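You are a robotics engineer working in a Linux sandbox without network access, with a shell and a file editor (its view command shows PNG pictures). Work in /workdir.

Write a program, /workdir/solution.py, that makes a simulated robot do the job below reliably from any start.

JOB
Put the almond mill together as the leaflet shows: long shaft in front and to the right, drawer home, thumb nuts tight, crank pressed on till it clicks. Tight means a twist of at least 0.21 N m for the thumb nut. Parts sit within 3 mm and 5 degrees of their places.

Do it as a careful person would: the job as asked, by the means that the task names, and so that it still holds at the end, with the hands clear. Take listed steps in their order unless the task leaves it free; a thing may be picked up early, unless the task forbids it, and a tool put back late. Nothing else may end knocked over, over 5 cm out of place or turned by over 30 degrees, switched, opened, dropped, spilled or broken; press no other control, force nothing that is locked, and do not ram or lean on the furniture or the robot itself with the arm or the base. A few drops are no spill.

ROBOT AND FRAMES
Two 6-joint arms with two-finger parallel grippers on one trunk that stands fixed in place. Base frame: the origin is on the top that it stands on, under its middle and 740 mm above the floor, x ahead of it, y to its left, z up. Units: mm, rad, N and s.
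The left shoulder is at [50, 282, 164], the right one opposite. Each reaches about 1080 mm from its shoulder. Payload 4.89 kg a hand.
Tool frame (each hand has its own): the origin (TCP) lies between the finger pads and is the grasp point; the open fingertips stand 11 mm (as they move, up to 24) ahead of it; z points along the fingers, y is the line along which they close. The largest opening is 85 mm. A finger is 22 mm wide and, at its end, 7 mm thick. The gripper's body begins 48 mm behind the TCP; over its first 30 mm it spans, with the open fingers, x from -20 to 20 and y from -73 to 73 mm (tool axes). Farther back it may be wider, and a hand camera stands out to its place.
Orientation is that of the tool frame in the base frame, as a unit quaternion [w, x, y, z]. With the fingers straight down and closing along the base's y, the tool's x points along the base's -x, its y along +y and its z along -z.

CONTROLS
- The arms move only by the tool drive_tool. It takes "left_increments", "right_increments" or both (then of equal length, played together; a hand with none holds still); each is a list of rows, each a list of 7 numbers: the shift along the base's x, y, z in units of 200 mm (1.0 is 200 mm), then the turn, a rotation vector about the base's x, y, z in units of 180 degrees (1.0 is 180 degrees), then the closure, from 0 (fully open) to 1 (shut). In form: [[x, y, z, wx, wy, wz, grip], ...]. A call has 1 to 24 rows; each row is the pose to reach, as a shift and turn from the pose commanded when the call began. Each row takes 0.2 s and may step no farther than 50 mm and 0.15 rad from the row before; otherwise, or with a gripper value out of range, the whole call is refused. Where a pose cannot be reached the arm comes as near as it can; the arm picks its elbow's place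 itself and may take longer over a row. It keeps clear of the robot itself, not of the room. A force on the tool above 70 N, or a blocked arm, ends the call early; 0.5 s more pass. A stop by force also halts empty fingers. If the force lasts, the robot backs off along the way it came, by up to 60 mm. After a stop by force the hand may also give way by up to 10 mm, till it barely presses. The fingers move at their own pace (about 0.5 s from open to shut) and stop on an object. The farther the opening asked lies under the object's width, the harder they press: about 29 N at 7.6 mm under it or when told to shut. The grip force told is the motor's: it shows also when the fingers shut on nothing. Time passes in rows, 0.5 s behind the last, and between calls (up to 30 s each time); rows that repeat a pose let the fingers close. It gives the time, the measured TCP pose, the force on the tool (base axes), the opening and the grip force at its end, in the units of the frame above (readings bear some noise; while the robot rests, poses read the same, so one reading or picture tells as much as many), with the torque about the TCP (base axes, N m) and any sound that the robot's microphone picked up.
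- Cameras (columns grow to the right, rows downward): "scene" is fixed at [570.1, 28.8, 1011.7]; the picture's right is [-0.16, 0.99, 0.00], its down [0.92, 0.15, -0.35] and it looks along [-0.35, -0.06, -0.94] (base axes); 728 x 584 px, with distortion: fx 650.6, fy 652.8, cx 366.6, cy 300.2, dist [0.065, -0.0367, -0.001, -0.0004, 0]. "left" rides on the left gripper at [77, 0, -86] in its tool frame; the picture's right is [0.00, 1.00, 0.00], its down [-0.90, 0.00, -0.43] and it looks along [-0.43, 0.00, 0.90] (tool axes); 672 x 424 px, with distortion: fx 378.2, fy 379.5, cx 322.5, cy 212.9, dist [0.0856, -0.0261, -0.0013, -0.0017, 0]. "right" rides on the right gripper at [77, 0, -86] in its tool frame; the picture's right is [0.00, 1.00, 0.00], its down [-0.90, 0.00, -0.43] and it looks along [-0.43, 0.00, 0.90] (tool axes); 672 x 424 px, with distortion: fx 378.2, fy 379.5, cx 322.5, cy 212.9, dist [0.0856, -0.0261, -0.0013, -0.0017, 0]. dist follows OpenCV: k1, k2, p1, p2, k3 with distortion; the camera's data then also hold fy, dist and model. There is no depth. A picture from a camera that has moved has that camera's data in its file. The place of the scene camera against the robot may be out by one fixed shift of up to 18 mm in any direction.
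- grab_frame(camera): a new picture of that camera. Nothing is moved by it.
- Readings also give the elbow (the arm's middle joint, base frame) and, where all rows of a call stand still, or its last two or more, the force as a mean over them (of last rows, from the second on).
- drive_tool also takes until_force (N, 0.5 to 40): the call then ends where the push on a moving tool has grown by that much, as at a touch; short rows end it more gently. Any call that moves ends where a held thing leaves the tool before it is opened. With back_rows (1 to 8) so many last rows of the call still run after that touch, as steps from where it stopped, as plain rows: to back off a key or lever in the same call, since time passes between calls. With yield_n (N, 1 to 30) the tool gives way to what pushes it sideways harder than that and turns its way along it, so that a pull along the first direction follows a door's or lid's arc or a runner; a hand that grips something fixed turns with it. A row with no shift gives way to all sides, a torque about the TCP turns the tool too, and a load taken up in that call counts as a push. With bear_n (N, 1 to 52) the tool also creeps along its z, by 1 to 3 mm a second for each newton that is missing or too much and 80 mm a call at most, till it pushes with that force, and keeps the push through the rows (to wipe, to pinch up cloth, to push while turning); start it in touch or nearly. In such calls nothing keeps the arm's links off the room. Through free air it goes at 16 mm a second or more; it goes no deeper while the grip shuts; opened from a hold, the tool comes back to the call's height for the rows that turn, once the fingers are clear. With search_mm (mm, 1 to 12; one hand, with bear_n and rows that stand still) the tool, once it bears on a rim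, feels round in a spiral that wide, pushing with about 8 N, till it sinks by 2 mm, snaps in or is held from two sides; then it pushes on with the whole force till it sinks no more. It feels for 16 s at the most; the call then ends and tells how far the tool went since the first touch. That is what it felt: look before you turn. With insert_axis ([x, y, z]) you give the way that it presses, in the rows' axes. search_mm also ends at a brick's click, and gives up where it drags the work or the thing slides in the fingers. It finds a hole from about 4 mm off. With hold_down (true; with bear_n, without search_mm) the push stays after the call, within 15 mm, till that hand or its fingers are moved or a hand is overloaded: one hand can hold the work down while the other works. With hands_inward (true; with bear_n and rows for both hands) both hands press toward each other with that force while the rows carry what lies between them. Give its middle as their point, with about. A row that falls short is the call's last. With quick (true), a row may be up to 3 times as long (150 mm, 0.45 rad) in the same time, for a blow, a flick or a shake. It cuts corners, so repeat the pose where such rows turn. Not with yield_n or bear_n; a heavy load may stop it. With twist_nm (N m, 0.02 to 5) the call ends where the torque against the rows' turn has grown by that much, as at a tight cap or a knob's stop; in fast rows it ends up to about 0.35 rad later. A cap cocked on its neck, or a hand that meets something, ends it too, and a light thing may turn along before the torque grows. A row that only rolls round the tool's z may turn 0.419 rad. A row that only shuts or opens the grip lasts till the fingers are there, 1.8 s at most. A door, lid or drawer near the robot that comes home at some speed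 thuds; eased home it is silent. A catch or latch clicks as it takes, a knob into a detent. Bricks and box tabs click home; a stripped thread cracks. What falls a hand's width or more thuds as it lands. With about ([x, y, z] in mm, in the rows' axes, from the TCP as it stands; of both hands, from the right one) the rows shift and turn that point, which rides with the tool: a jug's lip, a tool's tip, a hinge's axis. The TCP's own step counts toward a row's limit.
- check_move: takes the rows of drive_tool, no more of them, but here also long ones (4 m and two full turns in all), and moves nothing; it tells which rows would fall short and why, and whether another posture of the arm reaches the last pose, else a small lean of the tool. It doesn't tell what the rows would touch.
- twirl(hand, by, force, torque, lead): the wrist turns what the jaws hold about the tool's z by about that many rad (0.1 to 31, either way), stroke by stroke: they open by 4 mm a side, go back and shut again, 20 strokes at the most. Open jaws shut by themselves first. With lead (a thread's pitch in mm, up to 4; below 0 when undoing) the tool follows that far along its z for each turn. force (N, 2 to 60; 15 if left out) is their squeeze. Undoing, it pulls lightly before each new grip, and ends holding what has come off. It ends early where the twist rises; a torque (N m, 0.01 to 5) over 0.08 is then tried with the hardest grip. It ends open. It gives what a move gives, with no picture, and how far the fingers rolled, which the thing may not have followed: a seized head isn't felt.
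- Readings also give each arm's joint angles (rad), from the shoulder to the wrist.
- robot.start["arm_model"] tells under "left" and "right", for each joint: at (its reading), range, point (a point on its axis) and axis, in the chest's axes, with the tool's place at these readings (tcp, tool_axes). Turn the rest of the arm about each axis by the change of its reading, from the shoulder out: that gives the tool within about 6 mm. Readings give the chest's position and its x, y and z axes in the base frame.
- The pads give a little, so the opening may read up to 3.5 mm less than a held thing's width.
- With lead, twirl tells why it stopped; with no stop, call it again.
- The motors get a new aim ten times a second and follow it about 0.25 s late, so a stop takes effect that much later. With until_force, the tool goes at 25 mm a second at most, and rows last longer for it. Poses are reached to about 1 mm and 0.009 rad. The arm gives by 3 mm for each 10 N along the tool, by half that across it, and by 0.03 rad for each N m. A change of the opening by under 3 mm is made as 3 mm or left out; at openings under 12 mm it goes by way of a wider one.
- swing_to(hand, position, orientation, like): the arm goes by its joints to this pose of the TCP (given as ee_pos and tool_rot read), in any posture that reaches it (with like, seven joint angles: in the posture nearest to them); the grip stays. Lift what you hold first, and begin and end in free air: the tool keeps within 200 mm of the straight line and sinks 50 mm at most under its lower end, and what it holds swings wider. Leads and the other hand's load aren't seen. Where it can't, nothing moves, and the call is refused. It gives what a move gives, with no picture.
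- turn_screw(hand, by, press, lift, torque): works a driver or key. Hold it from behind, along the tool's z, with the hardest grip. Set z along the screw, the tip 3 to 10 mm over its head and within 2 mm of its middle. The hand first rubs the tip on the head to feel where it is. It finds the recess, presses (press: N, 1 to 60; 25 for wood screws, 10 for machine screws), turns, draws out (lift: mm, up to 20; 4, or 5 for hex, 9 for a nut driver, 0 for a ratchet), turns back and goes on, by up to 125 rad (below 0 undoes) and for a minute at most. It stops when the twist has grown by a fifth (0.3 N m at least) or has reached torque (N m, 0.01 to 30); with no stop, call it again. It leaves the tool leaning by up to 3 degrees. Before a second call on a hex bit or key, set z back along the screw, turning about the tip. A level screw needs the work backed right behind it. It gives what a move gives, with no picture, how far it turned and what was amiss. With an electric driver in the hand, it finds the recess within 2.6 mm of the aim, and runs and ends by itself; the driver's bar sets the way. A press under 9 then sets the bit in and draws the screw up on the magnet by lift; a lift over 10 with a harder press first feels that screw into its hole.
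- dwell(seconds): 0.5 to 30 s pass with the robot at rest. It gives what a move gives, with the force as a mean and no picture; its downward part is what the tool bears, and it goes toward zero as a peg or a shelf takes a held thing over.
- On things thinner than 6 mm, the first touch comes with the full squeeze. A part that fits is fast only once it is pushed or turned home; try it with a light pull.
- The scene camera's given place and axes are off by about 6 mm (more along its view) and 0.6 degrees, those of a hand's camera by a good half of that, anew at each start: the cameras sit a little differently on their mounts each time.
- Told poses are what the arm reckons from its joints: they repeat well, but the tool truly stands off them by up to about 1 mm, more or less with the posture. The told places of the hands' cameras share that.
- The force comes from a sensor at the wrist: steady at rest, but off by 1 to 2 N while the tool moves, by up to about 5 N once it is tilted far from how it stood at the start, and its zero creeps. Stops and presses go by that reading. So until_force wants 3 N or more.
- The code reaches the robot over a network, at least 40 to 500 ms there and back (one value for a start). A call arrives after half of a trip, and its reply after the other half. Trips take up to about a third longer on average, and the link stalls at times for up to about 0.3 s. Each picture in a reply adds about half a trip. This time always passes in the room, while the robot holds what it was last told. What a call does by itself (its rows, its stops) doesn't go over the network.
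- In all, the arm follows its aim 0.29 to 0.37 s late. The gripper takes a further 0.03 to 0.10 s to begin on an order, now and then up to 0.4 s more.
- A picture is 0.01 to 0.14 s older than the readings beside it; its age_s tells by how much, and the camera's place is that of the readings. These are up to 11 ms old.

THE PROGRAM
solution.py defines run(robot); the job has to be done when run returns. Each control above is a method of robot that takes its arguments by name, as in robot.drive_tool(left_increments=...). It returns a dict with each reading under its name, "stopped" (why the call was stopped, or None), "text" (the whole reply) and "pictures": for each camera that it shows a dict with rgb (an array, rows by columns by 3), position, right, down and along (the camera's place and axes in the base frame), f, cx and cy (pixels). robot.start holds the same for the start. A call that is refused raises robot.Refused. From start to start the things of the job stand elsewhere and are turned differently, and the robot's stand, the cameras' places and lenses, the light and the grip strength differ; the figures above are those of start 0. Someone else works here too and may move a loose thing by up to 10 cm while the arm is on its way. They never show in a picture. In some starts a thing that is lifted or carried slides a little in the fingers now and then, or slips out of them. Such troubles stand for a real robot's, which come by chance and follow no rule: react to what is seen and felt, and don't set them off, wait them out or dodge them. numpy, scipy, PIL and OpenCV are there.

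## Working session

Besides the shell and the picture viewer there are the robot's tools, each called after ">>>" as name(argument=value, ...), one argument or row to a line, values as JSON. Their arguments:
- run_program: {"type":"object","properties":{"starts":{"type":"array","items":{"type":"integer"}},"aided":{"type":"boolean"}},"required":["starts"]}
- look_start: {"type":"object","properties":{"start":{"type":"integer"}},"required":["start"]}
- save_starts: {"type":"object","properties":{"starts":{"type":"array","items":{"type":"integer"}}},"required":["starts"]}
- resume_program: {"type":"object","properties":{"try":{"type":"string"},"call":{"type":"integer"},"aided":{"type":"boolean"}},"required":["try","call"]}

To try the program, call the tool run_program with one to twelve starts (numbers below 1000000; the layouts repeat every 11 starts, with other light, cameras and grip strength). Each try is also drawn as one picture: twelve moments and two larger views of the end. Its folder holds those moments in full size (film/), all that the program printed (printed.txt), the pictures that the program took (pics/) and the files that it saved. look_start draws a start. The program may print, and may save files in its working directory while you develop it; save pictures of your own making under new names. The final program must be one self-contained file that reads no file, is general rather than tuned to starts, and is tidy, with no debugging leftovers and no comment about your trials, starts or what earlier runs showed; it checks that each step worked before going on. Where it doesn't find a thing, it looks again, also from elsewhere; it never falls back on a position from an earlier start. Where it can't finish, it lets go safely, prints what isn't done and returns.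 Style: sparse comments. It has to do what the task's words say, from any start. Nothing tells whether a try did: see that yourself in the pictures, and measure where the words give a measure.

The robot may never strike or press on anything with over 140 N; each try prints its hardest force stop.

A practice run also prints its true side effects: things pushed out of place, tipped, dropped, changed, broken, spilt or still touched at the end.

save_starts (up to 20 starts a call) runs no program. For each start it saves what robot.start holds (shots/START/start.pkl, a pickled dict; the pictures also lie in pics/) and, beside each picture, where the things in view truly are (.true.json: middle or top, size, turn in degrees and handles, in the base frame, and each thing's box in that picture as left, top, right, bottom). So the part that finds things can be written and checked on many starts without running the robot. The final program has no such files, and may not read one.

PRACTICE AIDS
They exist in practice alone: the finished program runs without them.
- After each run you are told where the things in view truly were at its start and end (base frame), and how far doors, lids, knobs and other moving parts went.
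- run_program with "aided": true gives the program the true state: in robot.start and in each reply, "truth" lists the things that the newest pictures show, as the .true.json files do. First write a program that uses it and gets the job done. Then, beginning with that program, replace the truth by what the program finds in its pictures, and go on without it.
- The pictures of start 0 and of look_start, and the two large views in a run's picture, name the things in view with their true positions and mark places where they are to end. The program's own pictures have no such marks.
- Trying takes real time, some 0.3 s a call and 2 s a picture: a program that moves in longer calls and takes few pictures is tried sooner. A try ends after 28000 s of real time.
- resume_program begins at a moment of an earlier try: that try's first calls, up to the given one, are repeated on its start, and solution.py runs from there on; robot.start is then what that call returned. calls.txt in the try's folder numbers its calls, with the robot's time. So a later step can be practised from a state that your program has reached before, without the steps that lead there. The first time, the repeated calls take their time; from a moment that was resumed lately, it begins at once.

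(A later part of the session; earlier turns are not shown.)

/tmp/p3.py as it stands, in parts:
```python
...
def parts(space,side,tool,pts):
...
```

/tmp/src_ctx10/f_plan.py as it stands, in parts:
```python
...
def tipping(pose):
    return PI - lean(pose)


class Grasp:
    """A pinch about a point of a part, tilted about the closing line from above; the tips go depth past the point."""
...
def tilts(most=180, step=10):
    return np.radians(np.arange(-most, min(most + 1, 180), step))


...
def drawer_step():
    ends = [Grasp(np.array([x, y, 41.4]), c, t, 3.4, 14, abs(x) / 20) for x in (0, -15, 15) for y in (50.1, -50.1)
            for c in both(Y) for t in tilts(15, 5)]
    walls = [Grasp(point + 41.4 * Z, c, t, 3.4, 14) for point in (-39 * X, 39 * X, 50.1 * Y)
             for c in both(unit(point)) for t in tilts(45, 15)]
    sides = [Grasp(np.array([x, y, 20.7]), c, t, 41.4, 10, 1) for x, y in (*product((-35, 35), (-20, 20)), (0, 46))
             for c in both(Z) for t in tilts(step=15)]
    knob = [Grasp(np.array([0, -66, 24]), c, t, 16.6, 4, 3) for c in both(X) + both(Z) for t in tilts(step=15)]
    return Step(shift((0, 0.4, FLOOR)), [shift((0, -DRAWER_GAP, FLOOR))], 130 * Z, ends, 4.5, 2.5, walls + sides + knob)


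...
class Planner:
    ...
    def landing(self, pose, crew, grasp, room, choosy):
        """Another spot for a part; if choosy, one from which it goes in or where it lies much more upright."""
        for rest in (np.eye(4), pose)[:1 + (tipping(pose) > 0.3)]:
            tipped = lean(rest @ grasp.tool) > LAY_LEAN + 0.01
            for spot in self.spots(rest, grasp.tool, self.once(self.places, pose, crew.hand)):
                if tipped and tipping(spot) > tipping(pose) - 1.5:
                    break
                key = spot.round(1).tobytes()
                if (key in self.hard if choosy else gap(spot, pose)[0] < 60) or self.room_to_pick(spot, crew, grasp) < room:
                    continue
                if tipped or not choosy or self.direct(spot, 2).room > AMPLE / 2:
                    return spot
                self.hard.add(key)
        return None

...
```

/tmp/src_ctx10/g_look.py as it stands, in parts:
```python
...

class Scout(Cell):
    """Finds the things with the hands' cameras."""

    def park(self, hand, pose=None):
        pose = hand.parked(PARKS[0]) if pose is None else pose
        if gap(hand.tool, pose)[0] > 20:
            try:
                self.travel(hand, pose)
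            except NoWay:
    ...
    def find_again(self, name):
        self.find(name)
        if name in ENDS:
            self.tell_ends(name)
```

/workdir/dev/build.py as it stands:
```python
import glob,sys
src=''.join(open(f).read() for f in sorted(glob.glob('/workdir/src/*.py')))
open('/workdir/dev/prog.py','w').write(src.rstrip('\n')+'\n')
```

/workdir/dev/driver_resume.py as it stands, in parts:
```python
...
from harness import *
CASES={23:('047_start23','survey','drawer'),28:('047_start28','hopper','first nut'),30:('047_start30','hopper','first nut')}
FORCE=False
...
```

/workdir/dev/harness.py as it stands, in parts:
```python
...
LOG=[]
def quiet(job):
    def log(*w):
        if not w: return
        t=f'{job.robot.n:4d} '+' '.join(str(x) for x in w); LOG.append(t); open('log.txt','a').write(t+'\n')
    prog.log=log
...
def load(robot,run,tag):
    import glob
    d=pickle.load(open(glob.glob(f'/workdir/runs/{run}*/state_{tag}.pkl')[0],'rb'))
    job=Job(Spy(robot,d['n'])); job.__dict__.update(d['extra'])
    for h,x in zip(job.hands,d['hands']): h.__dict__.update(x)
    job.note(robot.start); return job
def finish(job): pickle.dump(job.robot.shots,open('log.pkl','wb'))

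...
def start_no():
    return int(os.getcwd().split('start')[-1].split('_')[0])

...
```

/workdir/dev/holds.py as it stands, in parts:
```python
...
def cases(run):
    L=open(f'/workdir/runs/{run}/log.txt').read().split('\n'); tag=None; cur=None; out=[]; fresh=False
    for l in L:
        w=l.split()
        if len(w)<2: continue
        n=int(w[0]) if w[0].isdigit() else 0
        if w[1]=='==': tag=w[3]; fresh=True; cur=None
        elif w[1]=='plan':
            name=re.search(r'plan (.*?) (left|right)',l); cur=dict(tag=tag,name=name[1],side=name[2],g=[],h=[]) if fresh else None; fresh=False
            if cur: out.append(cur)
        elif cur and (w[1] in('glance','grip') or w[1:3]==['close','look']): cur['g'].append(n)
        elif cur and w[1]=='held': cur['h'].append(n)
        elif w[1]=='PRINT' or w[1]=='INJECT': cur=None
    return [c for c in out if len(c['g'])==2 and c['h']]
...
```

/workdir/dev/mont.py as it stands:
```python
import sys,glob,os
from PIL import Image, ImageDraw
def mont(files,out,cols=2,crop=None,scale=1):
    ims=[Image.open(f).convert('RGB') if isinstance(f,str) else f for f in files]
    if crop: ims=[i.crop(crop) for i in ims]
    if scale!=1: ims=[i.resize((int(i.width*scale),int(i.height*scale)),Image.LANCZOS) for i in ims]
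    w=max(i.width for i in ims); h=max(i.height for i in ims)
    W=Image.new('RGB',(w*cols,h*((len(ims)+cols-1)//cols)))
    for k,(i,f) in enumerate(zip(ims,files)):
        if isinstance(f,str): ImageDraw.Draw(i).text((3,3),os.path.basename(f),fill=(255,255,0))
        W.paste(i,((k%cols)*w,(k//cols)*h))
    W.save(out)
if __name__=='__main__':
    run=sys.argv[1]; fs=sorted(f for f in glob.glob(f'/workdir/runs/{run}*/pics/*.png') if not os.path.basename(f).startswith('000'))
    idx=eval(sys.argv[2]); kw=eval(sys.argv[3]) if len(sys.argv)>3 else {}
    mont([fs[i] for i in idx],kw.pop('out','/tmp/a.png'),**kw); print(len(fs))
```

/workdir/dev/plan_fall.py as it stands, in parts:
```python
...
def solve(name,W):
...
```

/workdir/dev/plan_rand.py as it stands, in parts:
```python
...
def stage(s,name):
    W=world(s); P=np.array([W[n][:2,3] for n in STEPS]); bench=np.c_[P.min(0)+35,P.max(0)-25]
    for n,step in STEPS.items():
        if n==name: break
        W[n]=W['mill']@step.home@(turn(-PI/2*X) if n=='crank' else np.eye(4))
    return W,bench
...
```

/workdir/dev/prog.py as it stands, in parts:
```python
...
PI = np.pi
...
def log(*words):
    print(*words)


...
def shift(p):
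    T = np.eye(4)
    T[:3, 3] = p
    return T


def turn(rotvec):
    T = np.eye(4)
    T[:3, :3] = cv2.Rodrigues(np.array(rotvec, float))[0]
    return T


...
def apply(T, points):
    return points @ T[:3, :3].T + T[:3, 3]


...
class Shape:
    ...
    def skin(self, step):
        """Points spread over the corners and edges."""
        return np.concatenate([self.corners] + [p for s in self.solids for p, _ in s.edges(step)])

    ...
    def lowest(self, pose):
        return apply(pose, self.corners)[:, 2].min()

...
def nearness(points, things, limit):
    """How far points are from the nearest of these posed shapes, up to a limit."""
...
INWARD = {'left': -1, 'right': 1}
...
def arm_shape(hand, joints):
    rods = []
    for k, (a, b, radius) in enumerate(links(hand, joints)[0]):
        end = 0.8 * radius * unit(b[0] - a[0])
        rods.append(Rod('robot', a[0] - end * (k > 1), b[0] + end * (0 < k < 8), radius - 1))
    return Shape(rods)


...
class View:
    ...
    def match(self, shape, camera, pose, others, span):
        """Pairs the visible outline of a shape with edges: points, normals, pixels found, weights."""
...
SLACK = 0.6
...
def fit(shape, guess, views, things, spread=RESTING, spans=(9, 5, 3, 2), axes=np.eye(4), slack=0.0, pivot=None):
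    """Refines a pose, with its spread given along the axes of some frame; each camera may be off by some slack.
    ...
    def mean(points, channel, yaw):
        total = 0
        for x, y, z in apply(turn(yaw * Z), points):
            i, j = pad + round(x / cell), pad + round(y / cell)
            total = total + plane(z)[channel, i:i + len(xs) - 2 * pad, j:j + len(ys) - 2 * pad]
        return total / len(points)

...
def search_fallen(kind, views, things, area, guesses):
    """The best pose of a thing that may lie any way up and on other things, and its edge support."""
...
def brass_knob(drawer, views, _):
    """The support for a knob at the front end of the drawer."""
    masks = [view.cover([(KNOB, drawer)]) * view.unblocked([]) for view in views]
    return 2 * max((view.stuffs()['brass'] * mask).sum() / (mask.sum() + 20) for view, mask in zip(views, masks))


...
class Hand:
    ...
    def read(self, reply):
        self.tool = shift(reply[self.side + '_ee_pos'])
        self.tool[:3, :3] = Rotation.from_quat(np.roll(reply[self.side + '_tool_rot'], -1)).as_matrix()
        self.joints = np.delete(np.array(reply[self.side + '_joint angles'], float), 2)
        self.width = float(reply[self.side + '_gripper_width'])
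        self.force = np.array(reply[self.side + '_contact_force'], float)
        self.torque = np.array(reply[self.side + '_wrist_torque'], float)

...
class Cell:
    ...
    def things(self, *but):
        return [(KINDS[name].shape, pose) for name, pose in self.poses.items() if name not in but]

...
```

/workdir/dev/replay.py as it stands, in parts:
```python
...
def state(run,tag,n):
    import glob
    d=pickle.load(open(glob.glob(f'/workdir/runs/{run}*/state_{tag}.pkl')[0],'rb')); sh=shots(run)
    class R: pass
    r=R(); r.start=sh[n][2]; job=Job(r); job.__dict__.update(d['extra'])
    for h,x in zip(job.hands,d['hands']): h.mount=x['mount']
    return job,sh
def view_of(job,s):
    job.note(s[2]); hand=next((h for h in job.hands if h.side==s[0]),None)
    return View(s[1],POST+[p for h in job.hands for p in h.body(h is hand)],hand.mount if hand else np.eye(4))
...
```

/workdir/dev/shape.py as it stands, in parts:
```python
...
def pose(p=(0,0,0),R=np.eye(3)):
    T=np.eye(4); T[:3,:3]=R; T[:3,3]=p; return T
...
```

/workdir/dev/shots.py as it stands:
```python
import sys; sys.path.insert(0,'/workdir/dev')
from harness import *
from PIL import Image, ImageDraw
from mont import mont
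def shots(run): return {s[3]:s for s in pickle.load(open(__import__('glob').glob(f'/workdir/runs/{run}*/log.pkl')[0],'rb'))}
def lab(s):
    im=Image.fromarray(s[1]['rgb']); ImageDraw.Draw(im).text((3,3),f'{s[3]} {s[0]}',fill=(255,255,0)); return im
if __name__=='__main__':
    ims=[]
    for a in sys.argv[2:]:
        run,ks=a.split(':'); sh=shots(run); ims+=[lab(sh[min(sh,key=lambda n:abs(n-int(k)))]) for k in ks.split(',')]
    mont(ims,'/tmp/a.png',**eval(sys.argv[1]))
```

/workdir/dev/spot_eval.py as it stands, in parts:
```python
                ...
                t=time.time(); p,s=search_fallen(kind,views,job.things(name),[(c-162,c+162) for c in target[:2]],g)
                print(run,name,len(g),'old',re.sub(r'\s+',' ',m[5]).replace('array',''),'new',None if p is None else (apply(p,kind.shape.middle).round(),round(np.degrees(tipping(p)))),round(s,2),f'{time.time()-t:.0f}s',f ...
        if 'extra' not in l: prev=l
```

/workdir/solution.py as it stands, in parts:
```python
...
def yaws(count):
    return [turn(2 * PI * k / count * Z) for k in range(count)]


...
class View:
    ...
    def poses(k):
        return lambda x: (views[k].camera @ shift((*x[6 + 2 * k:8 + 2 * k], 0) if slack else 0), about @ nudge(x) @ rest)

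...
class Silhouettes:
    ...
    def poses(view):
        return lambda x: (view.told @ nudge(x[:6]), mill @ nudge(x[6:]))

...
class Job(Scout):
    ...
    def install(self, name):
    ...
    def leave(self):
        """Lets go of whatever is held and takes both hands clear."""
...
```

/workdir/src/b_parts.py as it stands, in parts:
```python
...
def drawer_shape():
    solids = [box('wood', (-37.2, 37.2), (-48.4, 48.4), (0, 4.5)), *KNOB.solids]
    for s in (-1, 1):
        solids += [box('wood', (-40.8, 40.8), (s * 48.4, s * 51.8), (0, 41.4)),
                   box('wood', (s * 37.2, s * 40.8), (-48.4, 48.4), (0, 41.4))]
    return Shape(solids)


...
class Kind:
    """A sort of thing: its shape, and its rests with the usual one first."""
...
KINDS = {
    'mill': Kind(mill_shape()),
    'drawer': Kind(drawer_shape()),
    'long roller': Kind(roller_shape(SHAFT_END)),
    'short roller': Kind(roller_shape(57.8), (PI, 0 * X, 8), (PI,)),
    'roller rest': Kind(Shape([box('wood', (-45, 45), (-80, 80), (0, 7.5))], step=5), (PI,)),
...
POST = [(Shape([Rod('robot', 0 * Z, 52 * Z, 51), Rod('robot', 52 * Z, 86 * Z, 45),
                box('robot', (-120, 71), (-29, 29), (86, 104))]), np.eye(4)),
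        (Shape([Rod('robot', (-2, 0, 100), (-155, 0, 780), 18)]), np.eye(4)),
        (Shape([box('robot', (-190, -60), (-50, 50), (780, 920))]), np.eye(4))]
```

```bash
cd /workdir && cat dev/plan_rand.py | head -50; cat > dev/plan_side.py <<'E'
import sys; sys.path.insert(0,'/workdir/dev')
from plan_fall import *
import plan_fall
TIPS={'drawer':[PI/2*Y,-PI/2*Y,PI*Y],'hopper':[1.226*X,PI*X,2.357*Y],'lid':[2.326*Y,2.61*X]}
name=sys.argv[1]; which=eval(sys.argv[2]); T0=time.time(); n=bad=0; moves=[]
for seed in eval(sys.argv[3]):
    if time.time()-T0>500: break
    rng=np.random.default_rng(seed); s=seed%11; W,_=stage(s,name); kind=KINDS[name]; R=turn(TIPS[name][which[seed%len(which)]])
    others=[(KINDS[k].shape,p) for k,p in W.items() if k!=name]+POST+[(arm_shape(s_,np.array([0,0,1.5,1.5,1.5,0])),np.eye(4)) for s_ in INWARD]
    rest=turn(rng.uniform(-PI,PI)*Z)@shift(-np.r_[apply(R,kind.shape.middle)[:2],kind.shape.lowest(R)])@R; P=kind.shape.skin(6)
    for _ in range(300):
        at=(W[name][:3,3]+rng.uniform(0,1)*(W['mill'][:3,3]-W[name][:3,3]))*(1,1,0)+rng.normal(0,30,3)*(1,1,0)
        if nearness(apply(shift(at)@rest,P),others,5).min()>1: break
    else: continue
    W[name]=shift(at)@rest; t=time.time(); ok,o=solve(name,W); n+=1; bad+=not ok; moves.append(o.count('|'))
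    print(seed,s,at[:2].round(),ok,o,'%.0fs'%(time.time()-t),flush=True)
print('cases',n,'bad',bad,'moves',np.mean(moves))
E
(OMP_NUM_THREADS=1 timeout 570 python3 dev/plan_side.py hopper [0] "range(22)" > /tmp/r0.txt 2>&1 &  OMP_NUM_THREADS=1 timeout 570 python3 dev/plan_side.py drawer [0,1] "range(22)" > /tmp/r1.txt 2>&1; wait); cat /tmp/r0.txt /tmp/r1.txt | cut -c1-260
```

```text
import sys; sys.path.insert(0,'/workdir/dev')
from mock import *
import prog,time
hands=[Hand(s) for s in INWARD]
def desc(m):
    return f"{m.crew.hand.side[0]} r{m.room:.1f} t{np.degrees(lean(m.pose@m.grasp.tool)):.0f}"+(f" s{np.degrees(lean(m.seat@m.grasp.tool)):.0f}" if m.seat is not None else f" ->{m.spot[:2,3].round()} tip{np.degrees(tipping(m.spot)):.0f}")
def stage(s,name):
    W=world(s); P=np.array([W[n][:2,3] for n in STEPS]); bench=np.c_[P.min(0)+35,P.max(0)-25]
    for n,step in STEPS.items():
        if n==name: break
        W[n]=W['mill']@step.home@(turn(-PI/2*X) if n=='crank' else np.eye(4))
    return W,bench
def solve(name,W,bench):
    o=''
    for k in range(4):
        try: m=Planner(name,W,hands,[]).plan(W[name]); m.pose=W[name]
        except NoWay: return False,o+'NONE'
        o+=desc(m)+' '
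        if m.seat is not None: return True,o
        W[name]=m.spot
        if name.endswith('nut') and .1<tipping(m.spot)<3:
            r=NUT.rests[2 if tipping(m.spot)<1.27 else 3].pose; z=m.spot[:3,2]
            W[name]=shift(m.spot[:3,3]*(1,1,0))@turn((np.arctan2(z[1],z[0])+PI/2)*Z)@r
    return False,o+'LOOP'
def moved(W,name,rng,rests):
    kind=KINDS[name]; others=[(KINDS[n].shape,p) for n,p in W.items() if n!=name and not('roller' in name and n=='roller rest')]+POST+[(arm_shape(s,np.array([0,0,1.5,1.5,1.5,0])),np.eye(4)) for s in INWARD]
    if 'roller' in name: others.append((KINDS['roller rest'].shape,W['roller rest']))
    for _ in range(300):
        a=rng.uniform(0,2*PI); d=rng.uniform(30,100)
        rest=kind.rests[rng.integers(len(kind.rests)) if rests else 0].pose if 'roller' not in name else KINDS['short roller'].rests[1].pose
        pose=shift(W[name][:3,3]*(1,1,0)+d*np.array([np.cos(a),np.sin(a),0]))@turn(rng.uniform(-PI,PI)*Z if rests else rotvec(W[name])+rng.normal(0,.2)*Z)@rest
        P=apply(pose,kind.shape.skin(6))
        if P[:,0].min()>-50 and min(sh.distance(apply(inv(p),P)).min() for sh,p in others)>8: return pose
if __name__=='__main__':
    rng=np.random.default_rng(int(sys.argv[1])); rests=int(sys.argv[2]); names=eval(sys.argv[4]) if len(sys.argv)>4 else list(STEPS); T0=time.time(); n=0; bad=0
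    while time.time()-T0<float(sys.argv[3]):
        s=int(rng.integers(11)); name=names[n%len(names)]; W,bench=stage(s,name); pose=moved(W,name,rng,rests); n+=1
        if pose is None: continue
        W[name]=pose; t=time.time(); ok,o=solve(name,W,bench); bad+=not ok
        if not ok or time.time()-t>12 or len(sys.argv)>5: print(s,name,pose[:2,3].round(),round(np.degrees(np.arctan2(pose[1,0],pose[0,0]))),'tip',round(np.degrees(tipping(pose))),o,'%.0fs'%(time.time()-t),flush=True)
    print('cases',n,'bad',bad)
0 0 [ 100. -109.] True r r5.0 t10 s60 w56 |  0s
1 1 [289. 170.] True l r5.0 t20 s50 w56 |  0s
2 2 [261. 123.] True l r5.0 t35 ->[262. 215.] tip70 w56 | l r5.0 t20 s50 w56 |  1s
3 3 [  75. -136.] True r r5.0 t10 s60 w56 |  0s
4 4 [244. 138.] True l r5.0 t40 s30 w56 |  0s
5 5 [226. 161.] True l r5.0 t20 s50 w56 |  0s
6 6 [221. 217.] True l r5.0 t10 ->[224. 281.] tip70 w56 | l r5.0 t20 s50 w56 |  1s
7 7 [232. 149.] True r r5.0 t20 ->[196. 161.] tip70 w56 | l r5.0 t40 s30 w56 |  1s
8 8 [222. 178.] True l r3.9 t40 s30 w56 |  2s
9 9 [306. 143.] True r r5.0 t20 s50 w56 |  2s
10 10 [258. 145.] True l r5.0 t40 s30 w56 |  0s
11 0 [ 70. -97.] True r r5.0 t5 ->[  54. -151.] tip70 w56 | r r5.0 t10 s60 w56 |  1s
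12 1 [270. 121.] True l r4.9 t20 ->[248. 214.] tip70 w56 | l r5.0 t20 s50 w56 |  1s
13 2 [235. 203.] True l r5.0 t20 s50 w56 |  0s
14 3 [  27. -181.] True r r5.0 t10 s60 w56 |  0s
15 4 [233. 224.] True l r5.0 t20 s50 w56 |  0s
16 5 [271. 198.] True l r5.0 t40 s30 w56 |  0s
17 6 [304. 228.] True l r5.0 t10 ->[208. 240.] tip70 w56 | l r5.0 t20 s50 w56 |  2s
18 7 [245. 179.] True l r5.0 t10 s60 w56 |  1s
19 8 [298. 124.] True l r5.0 t5 ->[303. 203.] tip70 w56 | l r4.6 t20 s50 w56 |  1s
20 9 [264. 151.] True l r5.0 t5 ->[286. 200.] tip70 w56 | l r4.2 t20 s50 w56 |  4s
21 10 [328. 165.] True l r5.0 t30 s40 w56 |  0s
cases 22 bad 0 moves 1.3636363636363635
0 0 [ 216. -113.] True r r5.0 t0 ->[ 191. -186.] tip90 w41 | r r5.0 t0 ->[ 254. -186.] tip90 w41 | r r2.1 t45 ->[ 207. -217.] tip0 w3 | r r5.0 t10 s10 w3 |  80s
1 1 [102. 183.] True l r5.0 t15 ->[ 40. 207.] tip90 w41 | l r5.0 t15 ->[130. 207.] tip90 w41 | r r1.8 t45 ->[ 253. -293.] tip0 w3 | l r5.0 t0 s0 w3 |  117s
2 2 [ 87. 123.] True l r5.0 t0 ->[ 29. 201.] tip90 w41 | l r5.0 t45 ->[ 13. 188.] tip0 w3 | l r5.0 t0 s0 w3 |  52s
3 3 [277. -68.] True r r5.0 t0 ->[ 322. -139.] tip90 w41 | r r5.0 t0 ->[285. -82.] tip90 w41 | l r5.0 t45 ->[313. -23.] tip0 w3 | r r5.0 t0 s0 w3 |  58s
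4 4 [ 50. 144.] False l r5.0 t0 ->[ 37. 181.] tip90 w41 | l r5.0 t0 ->[ 93. 134.] tip90 w41 | l r5.0 t15 ->[ 33. 149.] tip90 w41 | l r5.0 t0 ->[109. 127.] tip90 w41 | l r5.0 t0 ->[ 49. 142.] tip90 w41 | LOOP 67s
5 5 [232.  61.] False l r5.0 t30 ->[168. 151.] tip90 w41 | l r5.0 t0 ->[ 93. 151.] tip90 w41 | l r5.0 t0 ->[153. 151.] tip90 w41 | l r5.0 t0 ->[ 78. 151.] tip90 w41 | l r5.0 t0 ->[153. 151.] tip90 w41 | LOOP 113s
6 6 [ 26. 100.] True l r4.0 t60 ->[ 13. 157.] tip0 w3 | l r4.4 t0 s0 w3 |  11s
```

```bash
cd /workdir && grep -n "tipping(pose) - 1.5" src/*.py && python3 - <<'E'
import sys; sys.path.insert(0,'dev'); from ed import sub
sub('f_plan.py',[("tipping(spot) > tipping(pose) - 1.5:","tipping(spot) > max(tipping(pose) - 1.5, 0.2):"),
("""    sides = [Grasp(np.array([x, y, 20.7])""","""    walls += [Grasp(np.array([x, y, 41.4]), c, t, 3.4, 14) for x in (-15, 15) for y in (50.1, -50.1)
              for c in both(Y) for t in tilts(60, 15)]
    sides = [Grasp(np.array([x, y, 20.7])""")])
E
python3 dev/build.py; (OMP_NUM_THREADS=1 timeout 570 python3 dev/plan_side.py drawer [0,1] "range(11)" > /tmp/r0.txt 2>&1 &  OMP_NUM_THREADS=1 timeout 570 python3 dev/plan_side.py drawer [0,1] "range(11,22)" > /tmp/r1.txt 2>&1; wait); cat /tmp/r0.txt /tmp/r1.txt | cut -c1-260
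```

```text
src/f_plan.py:239:                if tipped and tipping(spot) > tipping(pose) - 1.5:
0 0 [ 216. -113.] True r r4.1 t45 ->[ 245. -175.] tip0 w3 | r r5.0 t5 s5 w3 |  17s
1 1 [102. 183.] True l r4.1 t45 ->[117. 188.] tip0 w3 | l r5.0 t0 s0 w3 |  8s
2 2 [ 87. 123.] True l r5.0 t0 ->[ 29. 201.] tip90 w41 | l r5.0 t30 ->[ 10. 200.] tip10 w3 | r r3.2 t10 s10 w3 |  43s
3 3 [277. -68.] True r r5.0 t30 ->[ 300. -109.] tip10 w3 | r r5.0 t0 s0 w3 |  6s
4 4 [ 50. 144.] True l r5.0 t30 ->[ 10. 170.] tip10 w3 | l r5.0 t10 s10 w3 |  4s
5 5 [232.  61.] True l r5.0 t30 ->[168. 151.] tip90 w41 | l r5.0 t0 ->[ 93. 151.] tip90 w41 | l r1.4 t30 ->[211. 140.] tip10 w3 | l r5.0 t0 ->[190. 165.] tip0 w3 | l r5.0 t0 s0 w3 |  83s
6 6 [ 26. 100.] True l r5.0 t45 ->[ 13. 157.] tip0 w3 | l r4.4 t0 s0 w3 |  6s
7 7 [ 55. 133.] True l r4.1 t30 ->[121. 155.] tip10 w3 | l r5.0 t0 s0 w3 |  9s
8 8 [119. 131.] True l r5.0 t0 ->[ 49. 188.] tip90 w41 | l r5.0 t30 ->[ 10. 200.] tip10 w3 | r r3.2 t10 s10 w3 |  42s
9 9 [ 53. 146.] True l r1.8 t30 ->[ 24. 190.] tip10 w3 | l r5.0 t0 ->[ 13. 187.] tip0 w3 | l r5.0 t10 s10 w3 |  30s
10 10 [ 78. 112.] True r r1.2 t30 ->[ 285. -320.] tip10 w3 | r r5.0 t0 s0 w3 |  31s
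cases 11 bad 0 moves 2.5454545454545454
11 0 [244. -88.] True r r5.0 t30 ->[ 204. -155.] tip10 w3 | r r5.0 t0 s0 w3 |  8s
12 1 [101. 183.] True l r3.4 t30 ->[106. 205.] tip10 w3 | l r5.0 t15 ->[100. 195.] tip0 w3 | l r5.0 t10 s10 w3 |  13s
13 2 [ 20. 128.] True l r3.4 t30 ->[ 24. 190.] tip10 w3 | l r5.0 t0 ->[ 10. 195.] tip0 w3 | l r5.0 t0 s0 w3 |  14s
14 3 [ 196. -124.] True r r1.4 t30 ->[ 151. -155.] tip10 w3 | r r5.0 t0 s0 w3 |  20s
15 4 [ 85. 141.] False l r5.0 t0 ->[ 18. 143.] tip90 w41 | l r5.0 t0 ->[ 83. 150.] tip90 w41 | l r5.0 t15 ->[ 38. 105.] tip90 w41 | l r5.0 t0 ->[ 43. 167.] tip90 w41 | l r1.9 t30 ->[ 25. 155.] tip10 w3 | LOOP 73s
16 5 [257. 109.] True l r3.4 t30 ->[196. 175.] tip10 w3 | r r5.0 t0 s0 w3 |  22s
17 6 [ 25. 137.] True l r3.4 t30 ->[220. 215.] tip10 w3 | l r5.0 t0 s0 w3 |  13s
18 7 [ 59. 162.] True l r5.0 t30 ->[145. 176.] tip10 w3 | l r5.0 t10 s10 w3 |  4s
19 8 [118. 179.] True r r3.4 t30 ->[  15. -155.] tip10 w3 | r r5.0 t0 s0 w3 |  20s
20 9 [ 42. 134.] True l r1.4 t30 ->[ 15. 200.] tip10 w3 | l r5.0 t0 s0 w3 |  28s
21 10 [148. 133.] True l r1.4 t30 ->[ 30. 191.] tip10 w3 | l r4.4 t10 s10 w3 |  28s
cases 11 bad 1 moves 2.4545454545454546
```

```bash
cd /workdir && python3 - <<'E'
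import sys; sys.path.insert(0,'dev'); from ed import sub
sub('b_parts.py',[("Kind(drawer_shape()),","Kind(drawer_shape(), (), (2 * PI, PI / 2 * Y), (2 * PI, -PI / 2 * Y)),")])
E
python3 dev/build.py; cat > /tmp/d2.py <<'E'
import sys; sys.path.insert(0,'/workdir/dev')
from replay import *
import re,time
part=int(sys.argv[1]); k=0
for run in ('061_start30','047_start23'):
    L=open(f'/workdir/runs/{run}/log.txt').read().splitlines()
    for l in L:
        m=re.match(r'\s*(\d+) spot (drawer) \[(.*?)\] (\d) (.*)',l)
        if m:
            k+=1
            if k%2==part and k<24:
                n,name,target=int(m[1]),m[2],np.array(m[3].split(),float)
                job,sh=state(run,'survey',n); views=[view_of(job,sh[i]) for i in [i for i in sorted(sh) if i<=n][-3:]]; kind=KINDS[name]
                t=time.time(); p,s=search_fallen(kind,views,job.things(name),[(c-162,c+162) for c in target[:2]],[])
                print(run,n,'old',re.sub(r'\s+',' ',m[5]).replace('array',''),'new',None if p is None else (apply(p,kind.shape.middle).round(1),p[:3,0].round(2),p[:3,1].round(2)),round(s,2),f'{time.time()-t:.0f}s',flush=True)
E
(OMP_NUM_THREADS=1 timeout 570 python3 /tmp/d2.py 0 > /tmp/r0.txt 2>&1 &  OMP_NUM_THREADS=1 timeout 570 python3 /tmp/d2.py 1 > /tmp/r1.txt 2>&1; wait); cat /tmp/r0.txt /tmp/r1.txt | sort -k1,1 -k2,2n | sed 's/array//g; s/  */ /g' | cut -c1-200
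```

```text
047_start23 46 old (([139.26, 16.05, 51.35]), 90, 10.5) 0.65 new (([139.3, 16.1, 51.3]), ([ 0., 0., -1.]), ([ 0.97, -0.23, 0. ])) 0.65 8s
047_start23 53 old (([139.31, 16.27, 48.92]), 91, 7.5) 0.64 new (([139.3, 16.3, 48.8]), ([ 0.01, 0.01, -1. ]), ([ 0.98, -0.22, 0.01])) 0.64 9s
047_start23 62 old (([157.98, 11.16, 49.37]), 90, 8.4) 0.6 new (([138.5, 15.6, 49.1]), ([ 0.01, -0.01, -1. ]), ([ 0.97, -0.23, 0.01])) 0.6 8s
047_start23 68 old (([139.02, 15.61, 50.19]), 90, 9.0) 0.6 new (([139. , 15.6, 50.2]), ([-0., 0., -1.]), ([ 0.97, -0.23, -0. ])) 0.6 6s
047_start23 79 old (([138.54, 15.63, 49.02]), 90, 7.9) 0.62 new (([138.6, 15.6, 49. ]), ([ 0. , -0.01, -1. ]), ([ 0.97, -0.23, 0.01])) 0.62 7s
047_start23 85 old (([139.2 , 16.03, 49.05]), 89, 7.5) 0.59 new (([158.8, 11.3, 48.9]), ([ 0.01, 0.01, -1. ]), ([-0.97, 0.23, -0.01])) 0.59 8s
047_start23 96 old (([139.06, 16.26, 48.61]), 90, 7.7) 0.71 new (([139.1, 16.2, 48.6]), ([-0., 0., -1.]), ([ 0.97, -0.22, -0. ])) 0.72 7s
047_start23 102 old (([139.2 , 16.15, 50.52]), 90, 9.3) 0.64 new (([138.7, 15.2, 40.8]), ([ 0., 0., -1.]), ([ 0.97, -0.22, 0. ])) 0.64 7s
047_start23 111 old (([138.92, 16.25, 48.72]), 90, 7.4) 0.65 new (([138.9, 16.2, 48.6]), ([-0. , 0.01, -1. ]), ([ 0.97, -0.22, -0.01])) 0.66 7s
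047_start23 118 old (([158.58, 11.08, 49.73]), 89, 8.5) 0.61 new (([158.6, 11.1, 49.7]), ([ 0.01, 0.01, -1. ]), ([-0.98, 0.22, -0. ])) 0.62 8s
047_start23 130 old (([139.16, 16.14, 48.57]), 90, 7.6) 0.71 new (([139.1, 16.1, 48.5]), ([-0., 0., -1.]), ([ 0.97, -0.23, -0. ])) 0.71 7s
061_start30 47 old (([161.27, 196.58, 38.86]), 91, -2.8) 0.6 new (([161.3, 196. , 40.8]), ([0., 0., 1.]), ([ 0.98, -0.19, -0. ])) 0.7 9s
061_start30 54 old (([181.49, 192.86, 40.05]), 91, -1.2) 0.57 new (([161.4, 196.3, 40.8]), ([-0., -0., -1.]), ([ 0.98, -0.19, 0. ])) 0.62 7s
061_start30 75 old (([ 51.83, 167.93, 39.25]), 90, -1.6) 0.6 new (([ 51.8, 167.8, 40.8]), ([ 0., 0., -1.]), ([-0.98, 0.18, -0. ])) 0.75 7s
061_start30 81 old (([ 51.46, 167.89, 39.31]), 91, -1.8) 0.67 new (([ 51.4, 168. , 40.8]), ([-0., -0., -1.]), ([-0.98, 0.19, 0. ])) 0.72 7s
061_start30 98 old (([ 75.35, 171.64, 42.09]), 90, 1.2) 0.54 new (([ 75.5, 171.9, 40.8]), ([-0., 0., -1.]), ([-0.73, -0.69, -0. ])) 0.65 8s
061_start30 105 old (([ 75.78, 171.56, 38.91]), 90, -2.4) 0.59 new (([ 75.7, 171.5, 40.8]), ([-0., 0., -1.]), ([-0.72, -0.69, 0. ])) 0.69 7s
061_start30 125 old (([156.38, 179.3 , 41.87]), 90, 0.9) 0.66 new (([156.3, 179.5, 40.8]), ([-0., 0., -1.]), ([-0.02, -1. , -0. ])) 0.78 2s
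061_start30 131 old (([156.64, 179.51, 41.08]), 90, 0.1) 0.6 new (([156.7, 179.5, 40.8]), ([-0., 0., 1.]), ([-0.02, -1. , 0. ])) 0.71 8s
061_start30 152 old (([ 48.92, 162.11, 42. ]), 90, 1.1) 0.63 new (([ 48.9, 162.2, 40.8]), ([-0., -0., -1.]), ([-0.02, -1. , 0. ])) 0.74 8s
061_start30 158 old (([ 48.97, 161.74, 42.52]), 90, 1.7) 0.65 new (([ 49. , 161.9, 40.8]), ([-0., -0., -1.]), ([-0.02, -1. , 0. ])) 0.72 8s
061_start30 180 old (([ 50.4 , 166. , 20.24]), 0, -0.6) 0.68 new (([ 50.4, 166. , 20.2]), ([ 0.7 , 0.71, -0. ]), ([-0.71, 0.7 , 0. ])) 0.68 10s
061_start30 186 old (([ 50.29, 166.02, 20.7 ]), 0, -0.0) 0.81 new (([ 50.3, 166. , 20.7]), ([ 0.7 , 0.71, -0. ]), ([-0.71, 0.7 , -0. ])) 0.8 2s
```

```bash
cd /workdir && cat > /tmp/d3.py <<'E'
import sys; sys.path.insert(0,'/workdir/dev')
from replay import *
import re,time
al=prog.align; C=[]
def spy(*a,**k):
    x,c=al(*a,**k); C.append(c.sum(0)); return x,c
prog.align=spy
FLIP=shift(20.7*Z)@turn(PI*Y)@shift(-20.7*Z)
part=int(sys.argv[1]); k=0
for run in ('061_start30','047_start23'):
    L=open(f'/workdir/runs/{run}/log.txt').read().splitlines()
    for l in L:
        m=re.match(r'\s*(\d+) spot (drawer) \[(.*?)\] (\d) (.*)',l)
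        if m:
            k+=1
            if k%2==part and k<24:
                n,name,target=int(m[1]),m[2],np.array(m[3].split(),float)
                job,sh=state(run,'survey',n); views=[view_of(job,sh[i]) for i in [i for i in sorted(sh) if i<=n][-3:]]; kind=KINDS[name]
                p,s=search_fallen(kind,views,job.things(name),[(c-162,c+162) for c in target[:2]],[])
                o=[]
                for T in (np.eye(4),FLIP,turn(PI*Z),turn(PI*Z)@FLIP):
                    q,s=fit(kind.shape,p@T,views,job.things(name),(3,3,1,1e-4,1e-4,.03),slack=SLACK)
                    o.append(f'{q[:2,2].round(1)} {s:.2f} n{C[-1][1]:.0f}/{C[-1][0]:.0f} k{brass_knob(q,views,0):.2f}')
                print(run,n,' | '.join(o),flush=True)
E
(OMP_NUM_THREADS=1 timeout 570 python3 /tmp/d3.py 0 > /tmp/r0.txt 2>&1 &  OMP_NUM_THREADS=1 timeout 570 python3 /tmp/d3.py 1 > /tmp/r1.txt 2>&1; wait); cat /tmp/r0.txt /tmp/r1.txt | sort -k1,1 -k2,2n | sed 's/array//g; s/  */ /g' | cut -c1-200;  python3 dev/shots.py "dict(cols=3,scale=0.6)" 061_start30:43,45,47,127,129,131
```

```text
047_start23 46 [-0.2 -1. ] 0.76 n364/474 k1.02 | [0.2 1. ] 0.75 n395/521 k0.59 | [-0.2 -1. ] 0.73 n363/489 k0.05 | [0.2 1. ] 0.71 n389/537 k0.01
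047_start23 53 [-0.2 -1. ] 0.75 n245/318 k1.25 | [0.2 1. ] 0.75 n343/447 k0.70 | [-0.2 -1. ] 0.71 n239/328 k0.16 | [0.2 1. ] 0.74 n345/456 k0.11
047_start23 62 [-0.2 -1. ] 0.69 n364/516 k1.55 | [0.2 1. ] 0.67 n268/392 k0.78 | [-0.2 -1. ] 0.67 n351/513 k0.09 | [0.2 1. ] 0.67 n265/389 k0.01
047_start23 68 [-0.2 -1. ] 0.68 n344/496 k1.32 | [0.2 1. ] 0.67 n305/446 k0.76 | [-0.2 -1. ] 0.67 n333/492 k0.05 | [0.2 1. ] 0.66 n299/445 k0.00
047_start23 79 [-0.2 -1. ] 0.73 n380/515 k1.55 | [0.2 1. ] 0.69 n273/389 k0.80 | [-0.2 -1. ] 0.72 n374/515 k0.09 | [0.2 1. ] 0.69 n272/388 k0.01
047_start23 85 [0.2 1. ] 0.69 n246/349 k0.00 | [-0.2 -1. ] 0.59 n283/471 k0.00 | [0.2 1. ] 0.70 n247/347 k0.71 | [-0.2 -1. ] 0.58 n278/471 k1.54
047_start23 96 [-0.2 -1. ] 0.84 n308/359 k1.32 | [0.2 1. ] 0.68 n410/595 k0.80 | [-0.2 -1. ] 0.80 n302/371 k0.00 | [0.2 1. ] 0.68 n420/609 k0.00
047_start23 102 [-0.2 -1. ] 0.68 n296/428 k1.23 | [0.2 1. ] 0.58 n293/500 k0.59 | [-0.2 -1. ] 0.65 n288/438 k0.01 | [0.2 1. ] 0.55 n284/510 k0.01
047_start23 111 [-0.2 -1. ] 0.78 n331/414 k0.99 | [0.2 1. ] 0.77 n374/480 k0.53 | [-0.2 -1. ] 0.73 n320/429 k0.18 | [0.2 1. ] 0.75 n378/495 k0.12
047_start23 118 [0.2 1. ] 0.72 n318/433 k0.03 | [-0.2 -1. ] 0.68 n312/451 k0.03 | [0.2 1. ] 0.73 n324/438 k1.01 | [-0.2 -1. ] 0.71 n334/464 k1.46
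047_start23 130 [-0.2 -1. ] 0.84 n308/360 k1.35 | [0.2 1. ] 0.64 n386/595 k0.81 | [-0.2 -1. ] 0.81 n308/372 k0.00 | [0.2 1. ] 0.66 n405/610 k0.00
061_start30 47 [0.2 1. ] 0.71 n351/483 k0.75 | [-0.2 -1. ] 0.62 n459/735 k1.16 | [0.2 1. ] 0.69 n342/490 k0.00 | [-0.2 -1. ] 0.59 n442/741 k0.00
061_start30 54 [-0.2 -1. ] 0.61 n369/596 k1.65 | [0.2 1. ] 0.58 n238/404 k1.22 | [-0.2 -1. ] 0.57 n336/584 k0.01 | [0.2 1. ] 0.59 n231/385 k0.01
061_start30 75 [0.2 1. ] 0.75 n426/562 k1.02 | [-0.2 -1. ] 0.64 n423/650 k0.53 | [0.2 1. ] 0.69 n396/563 k0.00 | [-0.2 -1. ] 0.63 n414/653 k0.00
061_start30 81 [0.2 1. ] 0.72 n322/436 k0.95 | [-0.2 -1. ] 0.59 n352/586 k0.59 | [0.2 1. ] 0.69 n315/450 k0.00 | [-0.2 -1. ] 0.57 n350/601 k0.00
061_start30 98 [-0.7 0.7] 0.64 n296/457 k1.53 | [ 0.7 -0.7] 0.63 n292/453 k1.02 | [-0.7 0.7] 0.58 n273/460 k0.00 | [ 0.7 -0.7] 0.61 n286/458 k0.00
061_start30 105 [-0.7 0.7] 0.68 n351/505 k1.53 | [ 0.7 -0.7] 0.65 n352/529 k0.96 | [-0.7 0.7] 0.62 n316/505 k0.00 | [ 0.7 -0.7] 0.64 n342/529 k0.00
061_start30 125 [-1. 0.] 0.78 n384/485 k1.19 | [ 1. -0.] 0.75 n368/481 k0.86 | [-1. 0.] 0.74 n368/493 k0.00 | [ 1. -0.] 0.75 n367/484 k0.00
061_start30 131 [ 1. -0.] 0.73 n372/498 k0.85 | [-1. 0.] 0.67 n369/542 k1.20 | [ 1. -0.] 0.71 n364/502 k0.00 | [-1. 0.] 0.61 n336/547 k0.00
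061_start30 152 [-1. 0.] 0.73 n402/546 k1.54 | [ 1. -0.] 0.72 n398/542 k1.02 | [-1. 0.] 0.70 n389/544 k0.00 | [ 1. -0.] 0.73 n396/535 k0.00
061_start30 158 [-1. 0.] 0.76 n417/539 k1.46 | [ 1. -0.] 0.73 n396/533 k1.02 | [-1. 0.] 0.73 n395/536 k0.00 | [ 1. -0.] 0.73 n391/528 k0.00
061_start30 180 [0. 0.] 0.78 n615/779 k1.18 | [-0. -0.] 0.74 n309/409 k1.27 | [0. 0.] 0.75 n591/780 k0.00 | [-0. -0.] 0.70 n295/414 k0.00
061_start30 186 [0. 0.] 0.80 n639/787 k1.19 | [0. 0.] 0.70 n290/408 k1.24 | [0. 0.] 0.77 n615/794 k0.00 | [0. 0.] 0.66 n279/412 k0.00
```

View /tmp/a.png

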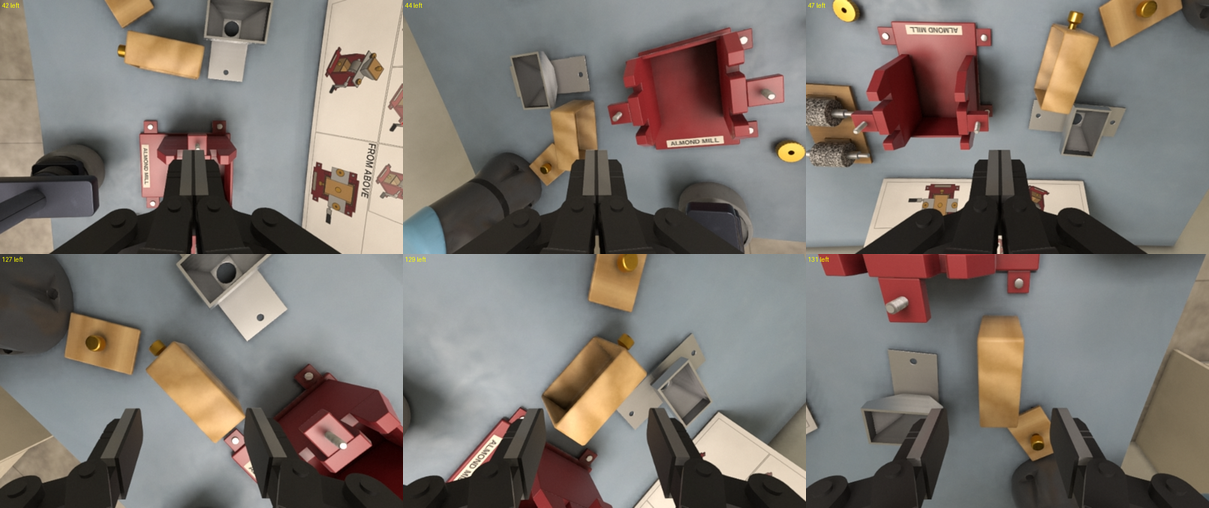

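```bash
cd /workdir && grep -n -A22 "def tell_ends" src/g_look.py
```

```text
131:    def tell_ends(self, *names):
132-        """Makes sure which of these like parts is the first one named, and which way round it lies."""
133-        shape, others = KINDS[names[0].replace('long', 'short')].shape, self.things(*names)
134-        parts, views, support = [self.poses[name] for name in names], [], np.zeros(2)
135-        for view in self.sights(np.mean([part[:3, 3] for part in parts], 0), 3):
136-            views.append(view)
137-            parts = [fit(shape, part, views, others, (3, 3, 1, 1e-4, 1e-4, 0.03), slack=SLACK)[0] for part in parts]
138-            ends = [part @ yaw for part in parts for yaw in yaws(2)]
139-            support = np.array([ENDS[names[0]](end, views, others + [(shape, part) for part in parts]) for end in ends])
140-            log('ends', names[0], np.round(support, 2))
141-            if support.max() > max(SURE, 1.8 * np.sort(support)[-2]):
142-                break
143-        if support.max() < max(0.25, 1.2 * np.sort(support)[-2]):
144-            raise Failed(f'the ends of the {names[0]} could not be told apart')
145-        del parts[support.argmax() // 2]
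146-        self.poses.update(zip(names, [ends[support.argmax()]] + parts))
147-
148-    def find_again(self, name):
149-        self.find(name)
150-        if name in ENDS:
151-            self.tell_ends(name)
152-
153-
```

```bash
cd /workdir && python3 - <<'E'
import sys; sys.path.insert(0,'dev'); from ed import sub
sub('g_look.py',[("""        parts, views, support = [self.poses[name] for name in names], [], np.zeros(2)
""","""        parts, views, support = [self.poses[name] for name in names], [], np.zeros(2)
        turns = lookalikes(names[0], parts[0])
"""),
("ends = [part @ yaw for part in parts for yaw in yaws(2)]","ends = [part @ way for part in parts for way in turns]"),
("del parts[support.argmax() // 2]","del parts[support.argmax() // len(turns)]"),
("""class Scout(Cell):""",'''def lookalikes(name, pose):
    """The turns after which a part looks nearly the same; the drawer on its side may also be open either way."""
    on_side = name == 'drawer' and abs(pose[2, 2]) < 0.5
    return yaws(2) + [yaw @ shift(41.4 * Z) @ turn(PI * Y) for yaw in yaws(2) if on_side]


class Scout(Cell):''')])
E
python3 dev/build.py; cat > dev/driver_r2.py <<'E'
import sys; sys.path.insert(0,'/workdir/dev')
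from harness import *
def run(robot):
    no=start_no()
    job=load(robot,*{107:('060_start107','pre'),30:('061_start30','survey')}[no]); quiet(job)
    prog.print=lambda *a:(print(*a),prog.log('PRINT',*a))
    for h in job.hands: h.closure=1.0 if h.width<1 else 1-h.width/85
    name={107:'hopper',30:'drawer'}[no]
    if no==30: job.poses[name]=shift(np.array([209.22,105.34,140.22])-apply(job.poses[name],KINDS[name].shape.middle))@job.poses[name]
    try:
        job.find_again(name); job.install(name); job.leave()
    finally: finish(job); print('\n'.join(l[:150] for l in LOG if '  mill' not in l and '  held' not in l))
E
cp dev/driver_r2.py solution.py
```

```text
(no output)
```

>>> resume_program(
  try="059_start107",
  call=121,
)

```text
start 107: the program ran to its end; ended at 395 s after 37 calls; force stops 0; side effects: none; picture: runs/062_start107/film.png
truly, at the start (base frame, mm): flour drawer middle [110.0, 135.0, 21.0], turned -79.0 degrees; short shaft roller middle [332.0, -192.0, 30.0], turned -2.0 degrees; long shaft roller middle [247.0, -210.0, 30.0], turned 13.0 degrees; mill hopper middle [274.0, 242.0, 28.0], turned 84.0 degrees; hopper lid middle [100.0, 297.0, 17.0], turned 31.0 degrees; thumb nut middle [147.0, -224.0, 9.0], turned -22.0 degrees; thumb nut middle [103.0, -103.0, 9.0], turned 102.0 degrees; mill crank middle [140.0, -305.0, 9.0], turned -26.0 degrees; leaflet middle [515.0, 70.0, 133.0], turned -91.0 degrees; roller rest middle [290.0, -189.0, 7.0], turned -93.0 degrees
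truly, at the end (base frame, mm): flour drawer middle [205.0, 10.0, 29.0], turned -90.0 degrees; short shaft roller middle [237.0, 10.0, 98.0], turned -1.0 degrees; long shaft roller middle [192.0, -14.0, 98.0], turned 1.0 degrees; mill hopper middle [214.0, 10.0, 153.0], turned 90.0 degrees; hopper lid middle [100.0, 297.0, 17.0], turned 31.0 degrees; thumb nut middle [147.0, -224.0, 9.0], turned -22.0 degrees; thumb nut middle [103.0, -103.0, 9.0], turned 102.0 degrees; mill crank middle [140.0, -305.0, 9.0], turned -26.0 degrees; roller rest middle [290.0, -189.0, 7.0], turned -93.0 degrees; leaflet middle [515.0, 70.0, 133.0], turned -91.0 degrees; gun barrel middle [280.0, -580.0, 45.0], turned -90.0 degrees; round nozzle middle [175.0, -524.0, 22.0], turned -90.0 degrees; nozzle block middle [175.0, -560.0, 11.0], turned -90.0 degrees
 158 spot hopper [255.  215.   27.9] 3 (array([238.06, 238.98,  37.76]), 70, -0.0) 0.67
 164 spot hopper [238.06 238.98  37.76] 3 (array([238.28, 239.17,  37.76]), 70, -0.0) 0.71
 164 plan hopper right [380. 180. 600.] room 5.0 lean 20 50
 168 glance hopper 70.4 [-0.19 -1.2  -0.17] 0.0 0.71
 172 glance hopper 56.1 [0.01 0.   0.16] 0.0 0.61
 178 seat hopper short 1.3 [-0.41 -0.62  1.36] [-0.8  1.4  1.8]
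 187 check hopper [-0.13 -0.51  0.69] [-0.07 -0.24 -0.31] 0.8
```

>>> resume_program(
  try="061_start30",
  call=40,
)

```text
start 30: the program ran to its end; ended at 383 s after 100 calls; force stops 0; side effects: none; picture: runs/063_start30/film.png
truly, at the start (base frame, mm): flour drawer middle [110.0, 135.0, 21.0], turned -79.0 degrees; short shaft roller middle [332.0, -192.0, 30.0], turned -2.0 degrees; long shaft roller middle [247.0, -210.0, 30.0], turned 13.0 degrees; mill hopper middle [274.0, 242.0, 28.0], turned 84.0 degrees; thumb nut middle [147.0, -224.0, 9.0], turned -22.0 degrees; thumb nut middle [103.0, -103.0, 9.0], turned 102.0 degrees; mill crank middle [140.0, -305.0, 9.0], turned -26.0 degrees; leaflet middle [515.0, 70.0, 133.0], turned -91.0 degrees; roller rest middle [290.0, -189.0, 7.0], turned -93.0 degrees
truly, at the end (base frame, mm): flour drawer middle [205.0, 11.0, 29.0], turned -90.0 degrees; short shaft roller middle [332.0, -192.0, 30.0], turned -2.0 degrees; long shaft roller middle [247.0, -210.0, 30.0], turned 13.0 degrees; mill hopper middle [274.0, 242.0, 28.0], turned 84.0 degrees; thumb nut middle [147.0, -224.0, 9.0], turned -22.0 degrees; thumb nut middle [103.0, -103.0, 9.0], turned 102.0 degrees; mill crank middle [140.0, -305.0, 9.0], turned -26.0 degrees; roller rest middle [290.0, -189.0, 7.0], turned -93.0 degrees; leaflet middle [515.0, 70.0, 133.0], turned -91.0 degrees; gun barrel middle [280.0, -580.0, 45.0], turned -90.0 degrees; round nozzle middle [175.0, -524.0, 22.0], turned -90.0 degrees; nozzle block middle [175.0, -560.0, 11.0], turned -90.0 degrees
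  38 spot drawer [209.22 105.34 140.22] 3 (array([161.7 , 195.89,  40.8 ]), 90, -0.0) 0.68
  45 spot drawer [161.7  195.89  40.8 ] 3 (array([161.84, 195.71,  40.8 ]), 90, -0.0) 0.72
  47 ends drawer [0. 0. 0. 0.]
  49 ends drawer [0.84 0.   0.65 0.  ]
  51 ends drawer [0.82 0.   0.64 0.  ]
  58 plan drawer left [ 330. -310.  330.] room 3.4 lean 30 ('spot', array([ 46.41, 175.1 ]), 10)
  61 glance drawer 18.0 [1.08 0.79 1.64] 0.0 0.7
  65 glance drawer 4.0 [ 0.99  0.38 -0.13] 0.1 0.57
  77 spot drawer [ 50.   165.    27.47] 3 (array([ 54.26, 164.62,  20.7 ]), 0, -0.0) 0.73
  79 ends drawer [1.49 0.02]
  79 plan drawer left [ 330. -310.  330.] room 5.0 lean 0 ('spot', array([ 42.86, 172.14]), 0)
  82 glance drawer 18.0 [-1.39  0.97 -0.8 ] 0.0 0.8
  86 glance drawer 4.0 [-0.1  -0.11  0.02] 0.1 0.71
  98 spot drawer [ 50.  165.   20.7] 3 (array([ 50.94, 165.26,  20.7 ]), 0, -0.0) 0.74
 100 ends drawer [0.98 0.  ]
 100 plan drawer left [ 330. -310.  330.] room 5.0 lean 10 10
 102 glance drawer 18.0 [ 0.09  0.35 -0.05] 0.0 0.69
 106 glance drawer 4.0 [-1.12  1.07 -0.  ] 0.2 0.62
 117   [117] drive_tool stopped: stopped in row 2 (left hand): it sank and bears again, or is held from two sides; the commanded pose is now the measu
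 117   [117] extra {'the left tool went since the first touch': [-1.3, -1.1, -2.9]}
 117 seat drawer short -0.1 [ 1.74 -2.05 -0.12] [-0.7  1.2  1.3]
 119 choose left 3.4000000000000767
 123 drawer pushed [-1.62  0.5  -0.41] [-1.  -0.2  0.9]
 130 check drawer [-0.93 -0.66  0.15] [-0.3  -1.38 -0.07] 0.72
```

```bash
cd /workdir && cp dev/solution_safe.py solution.py
```

```text
(no output)
```

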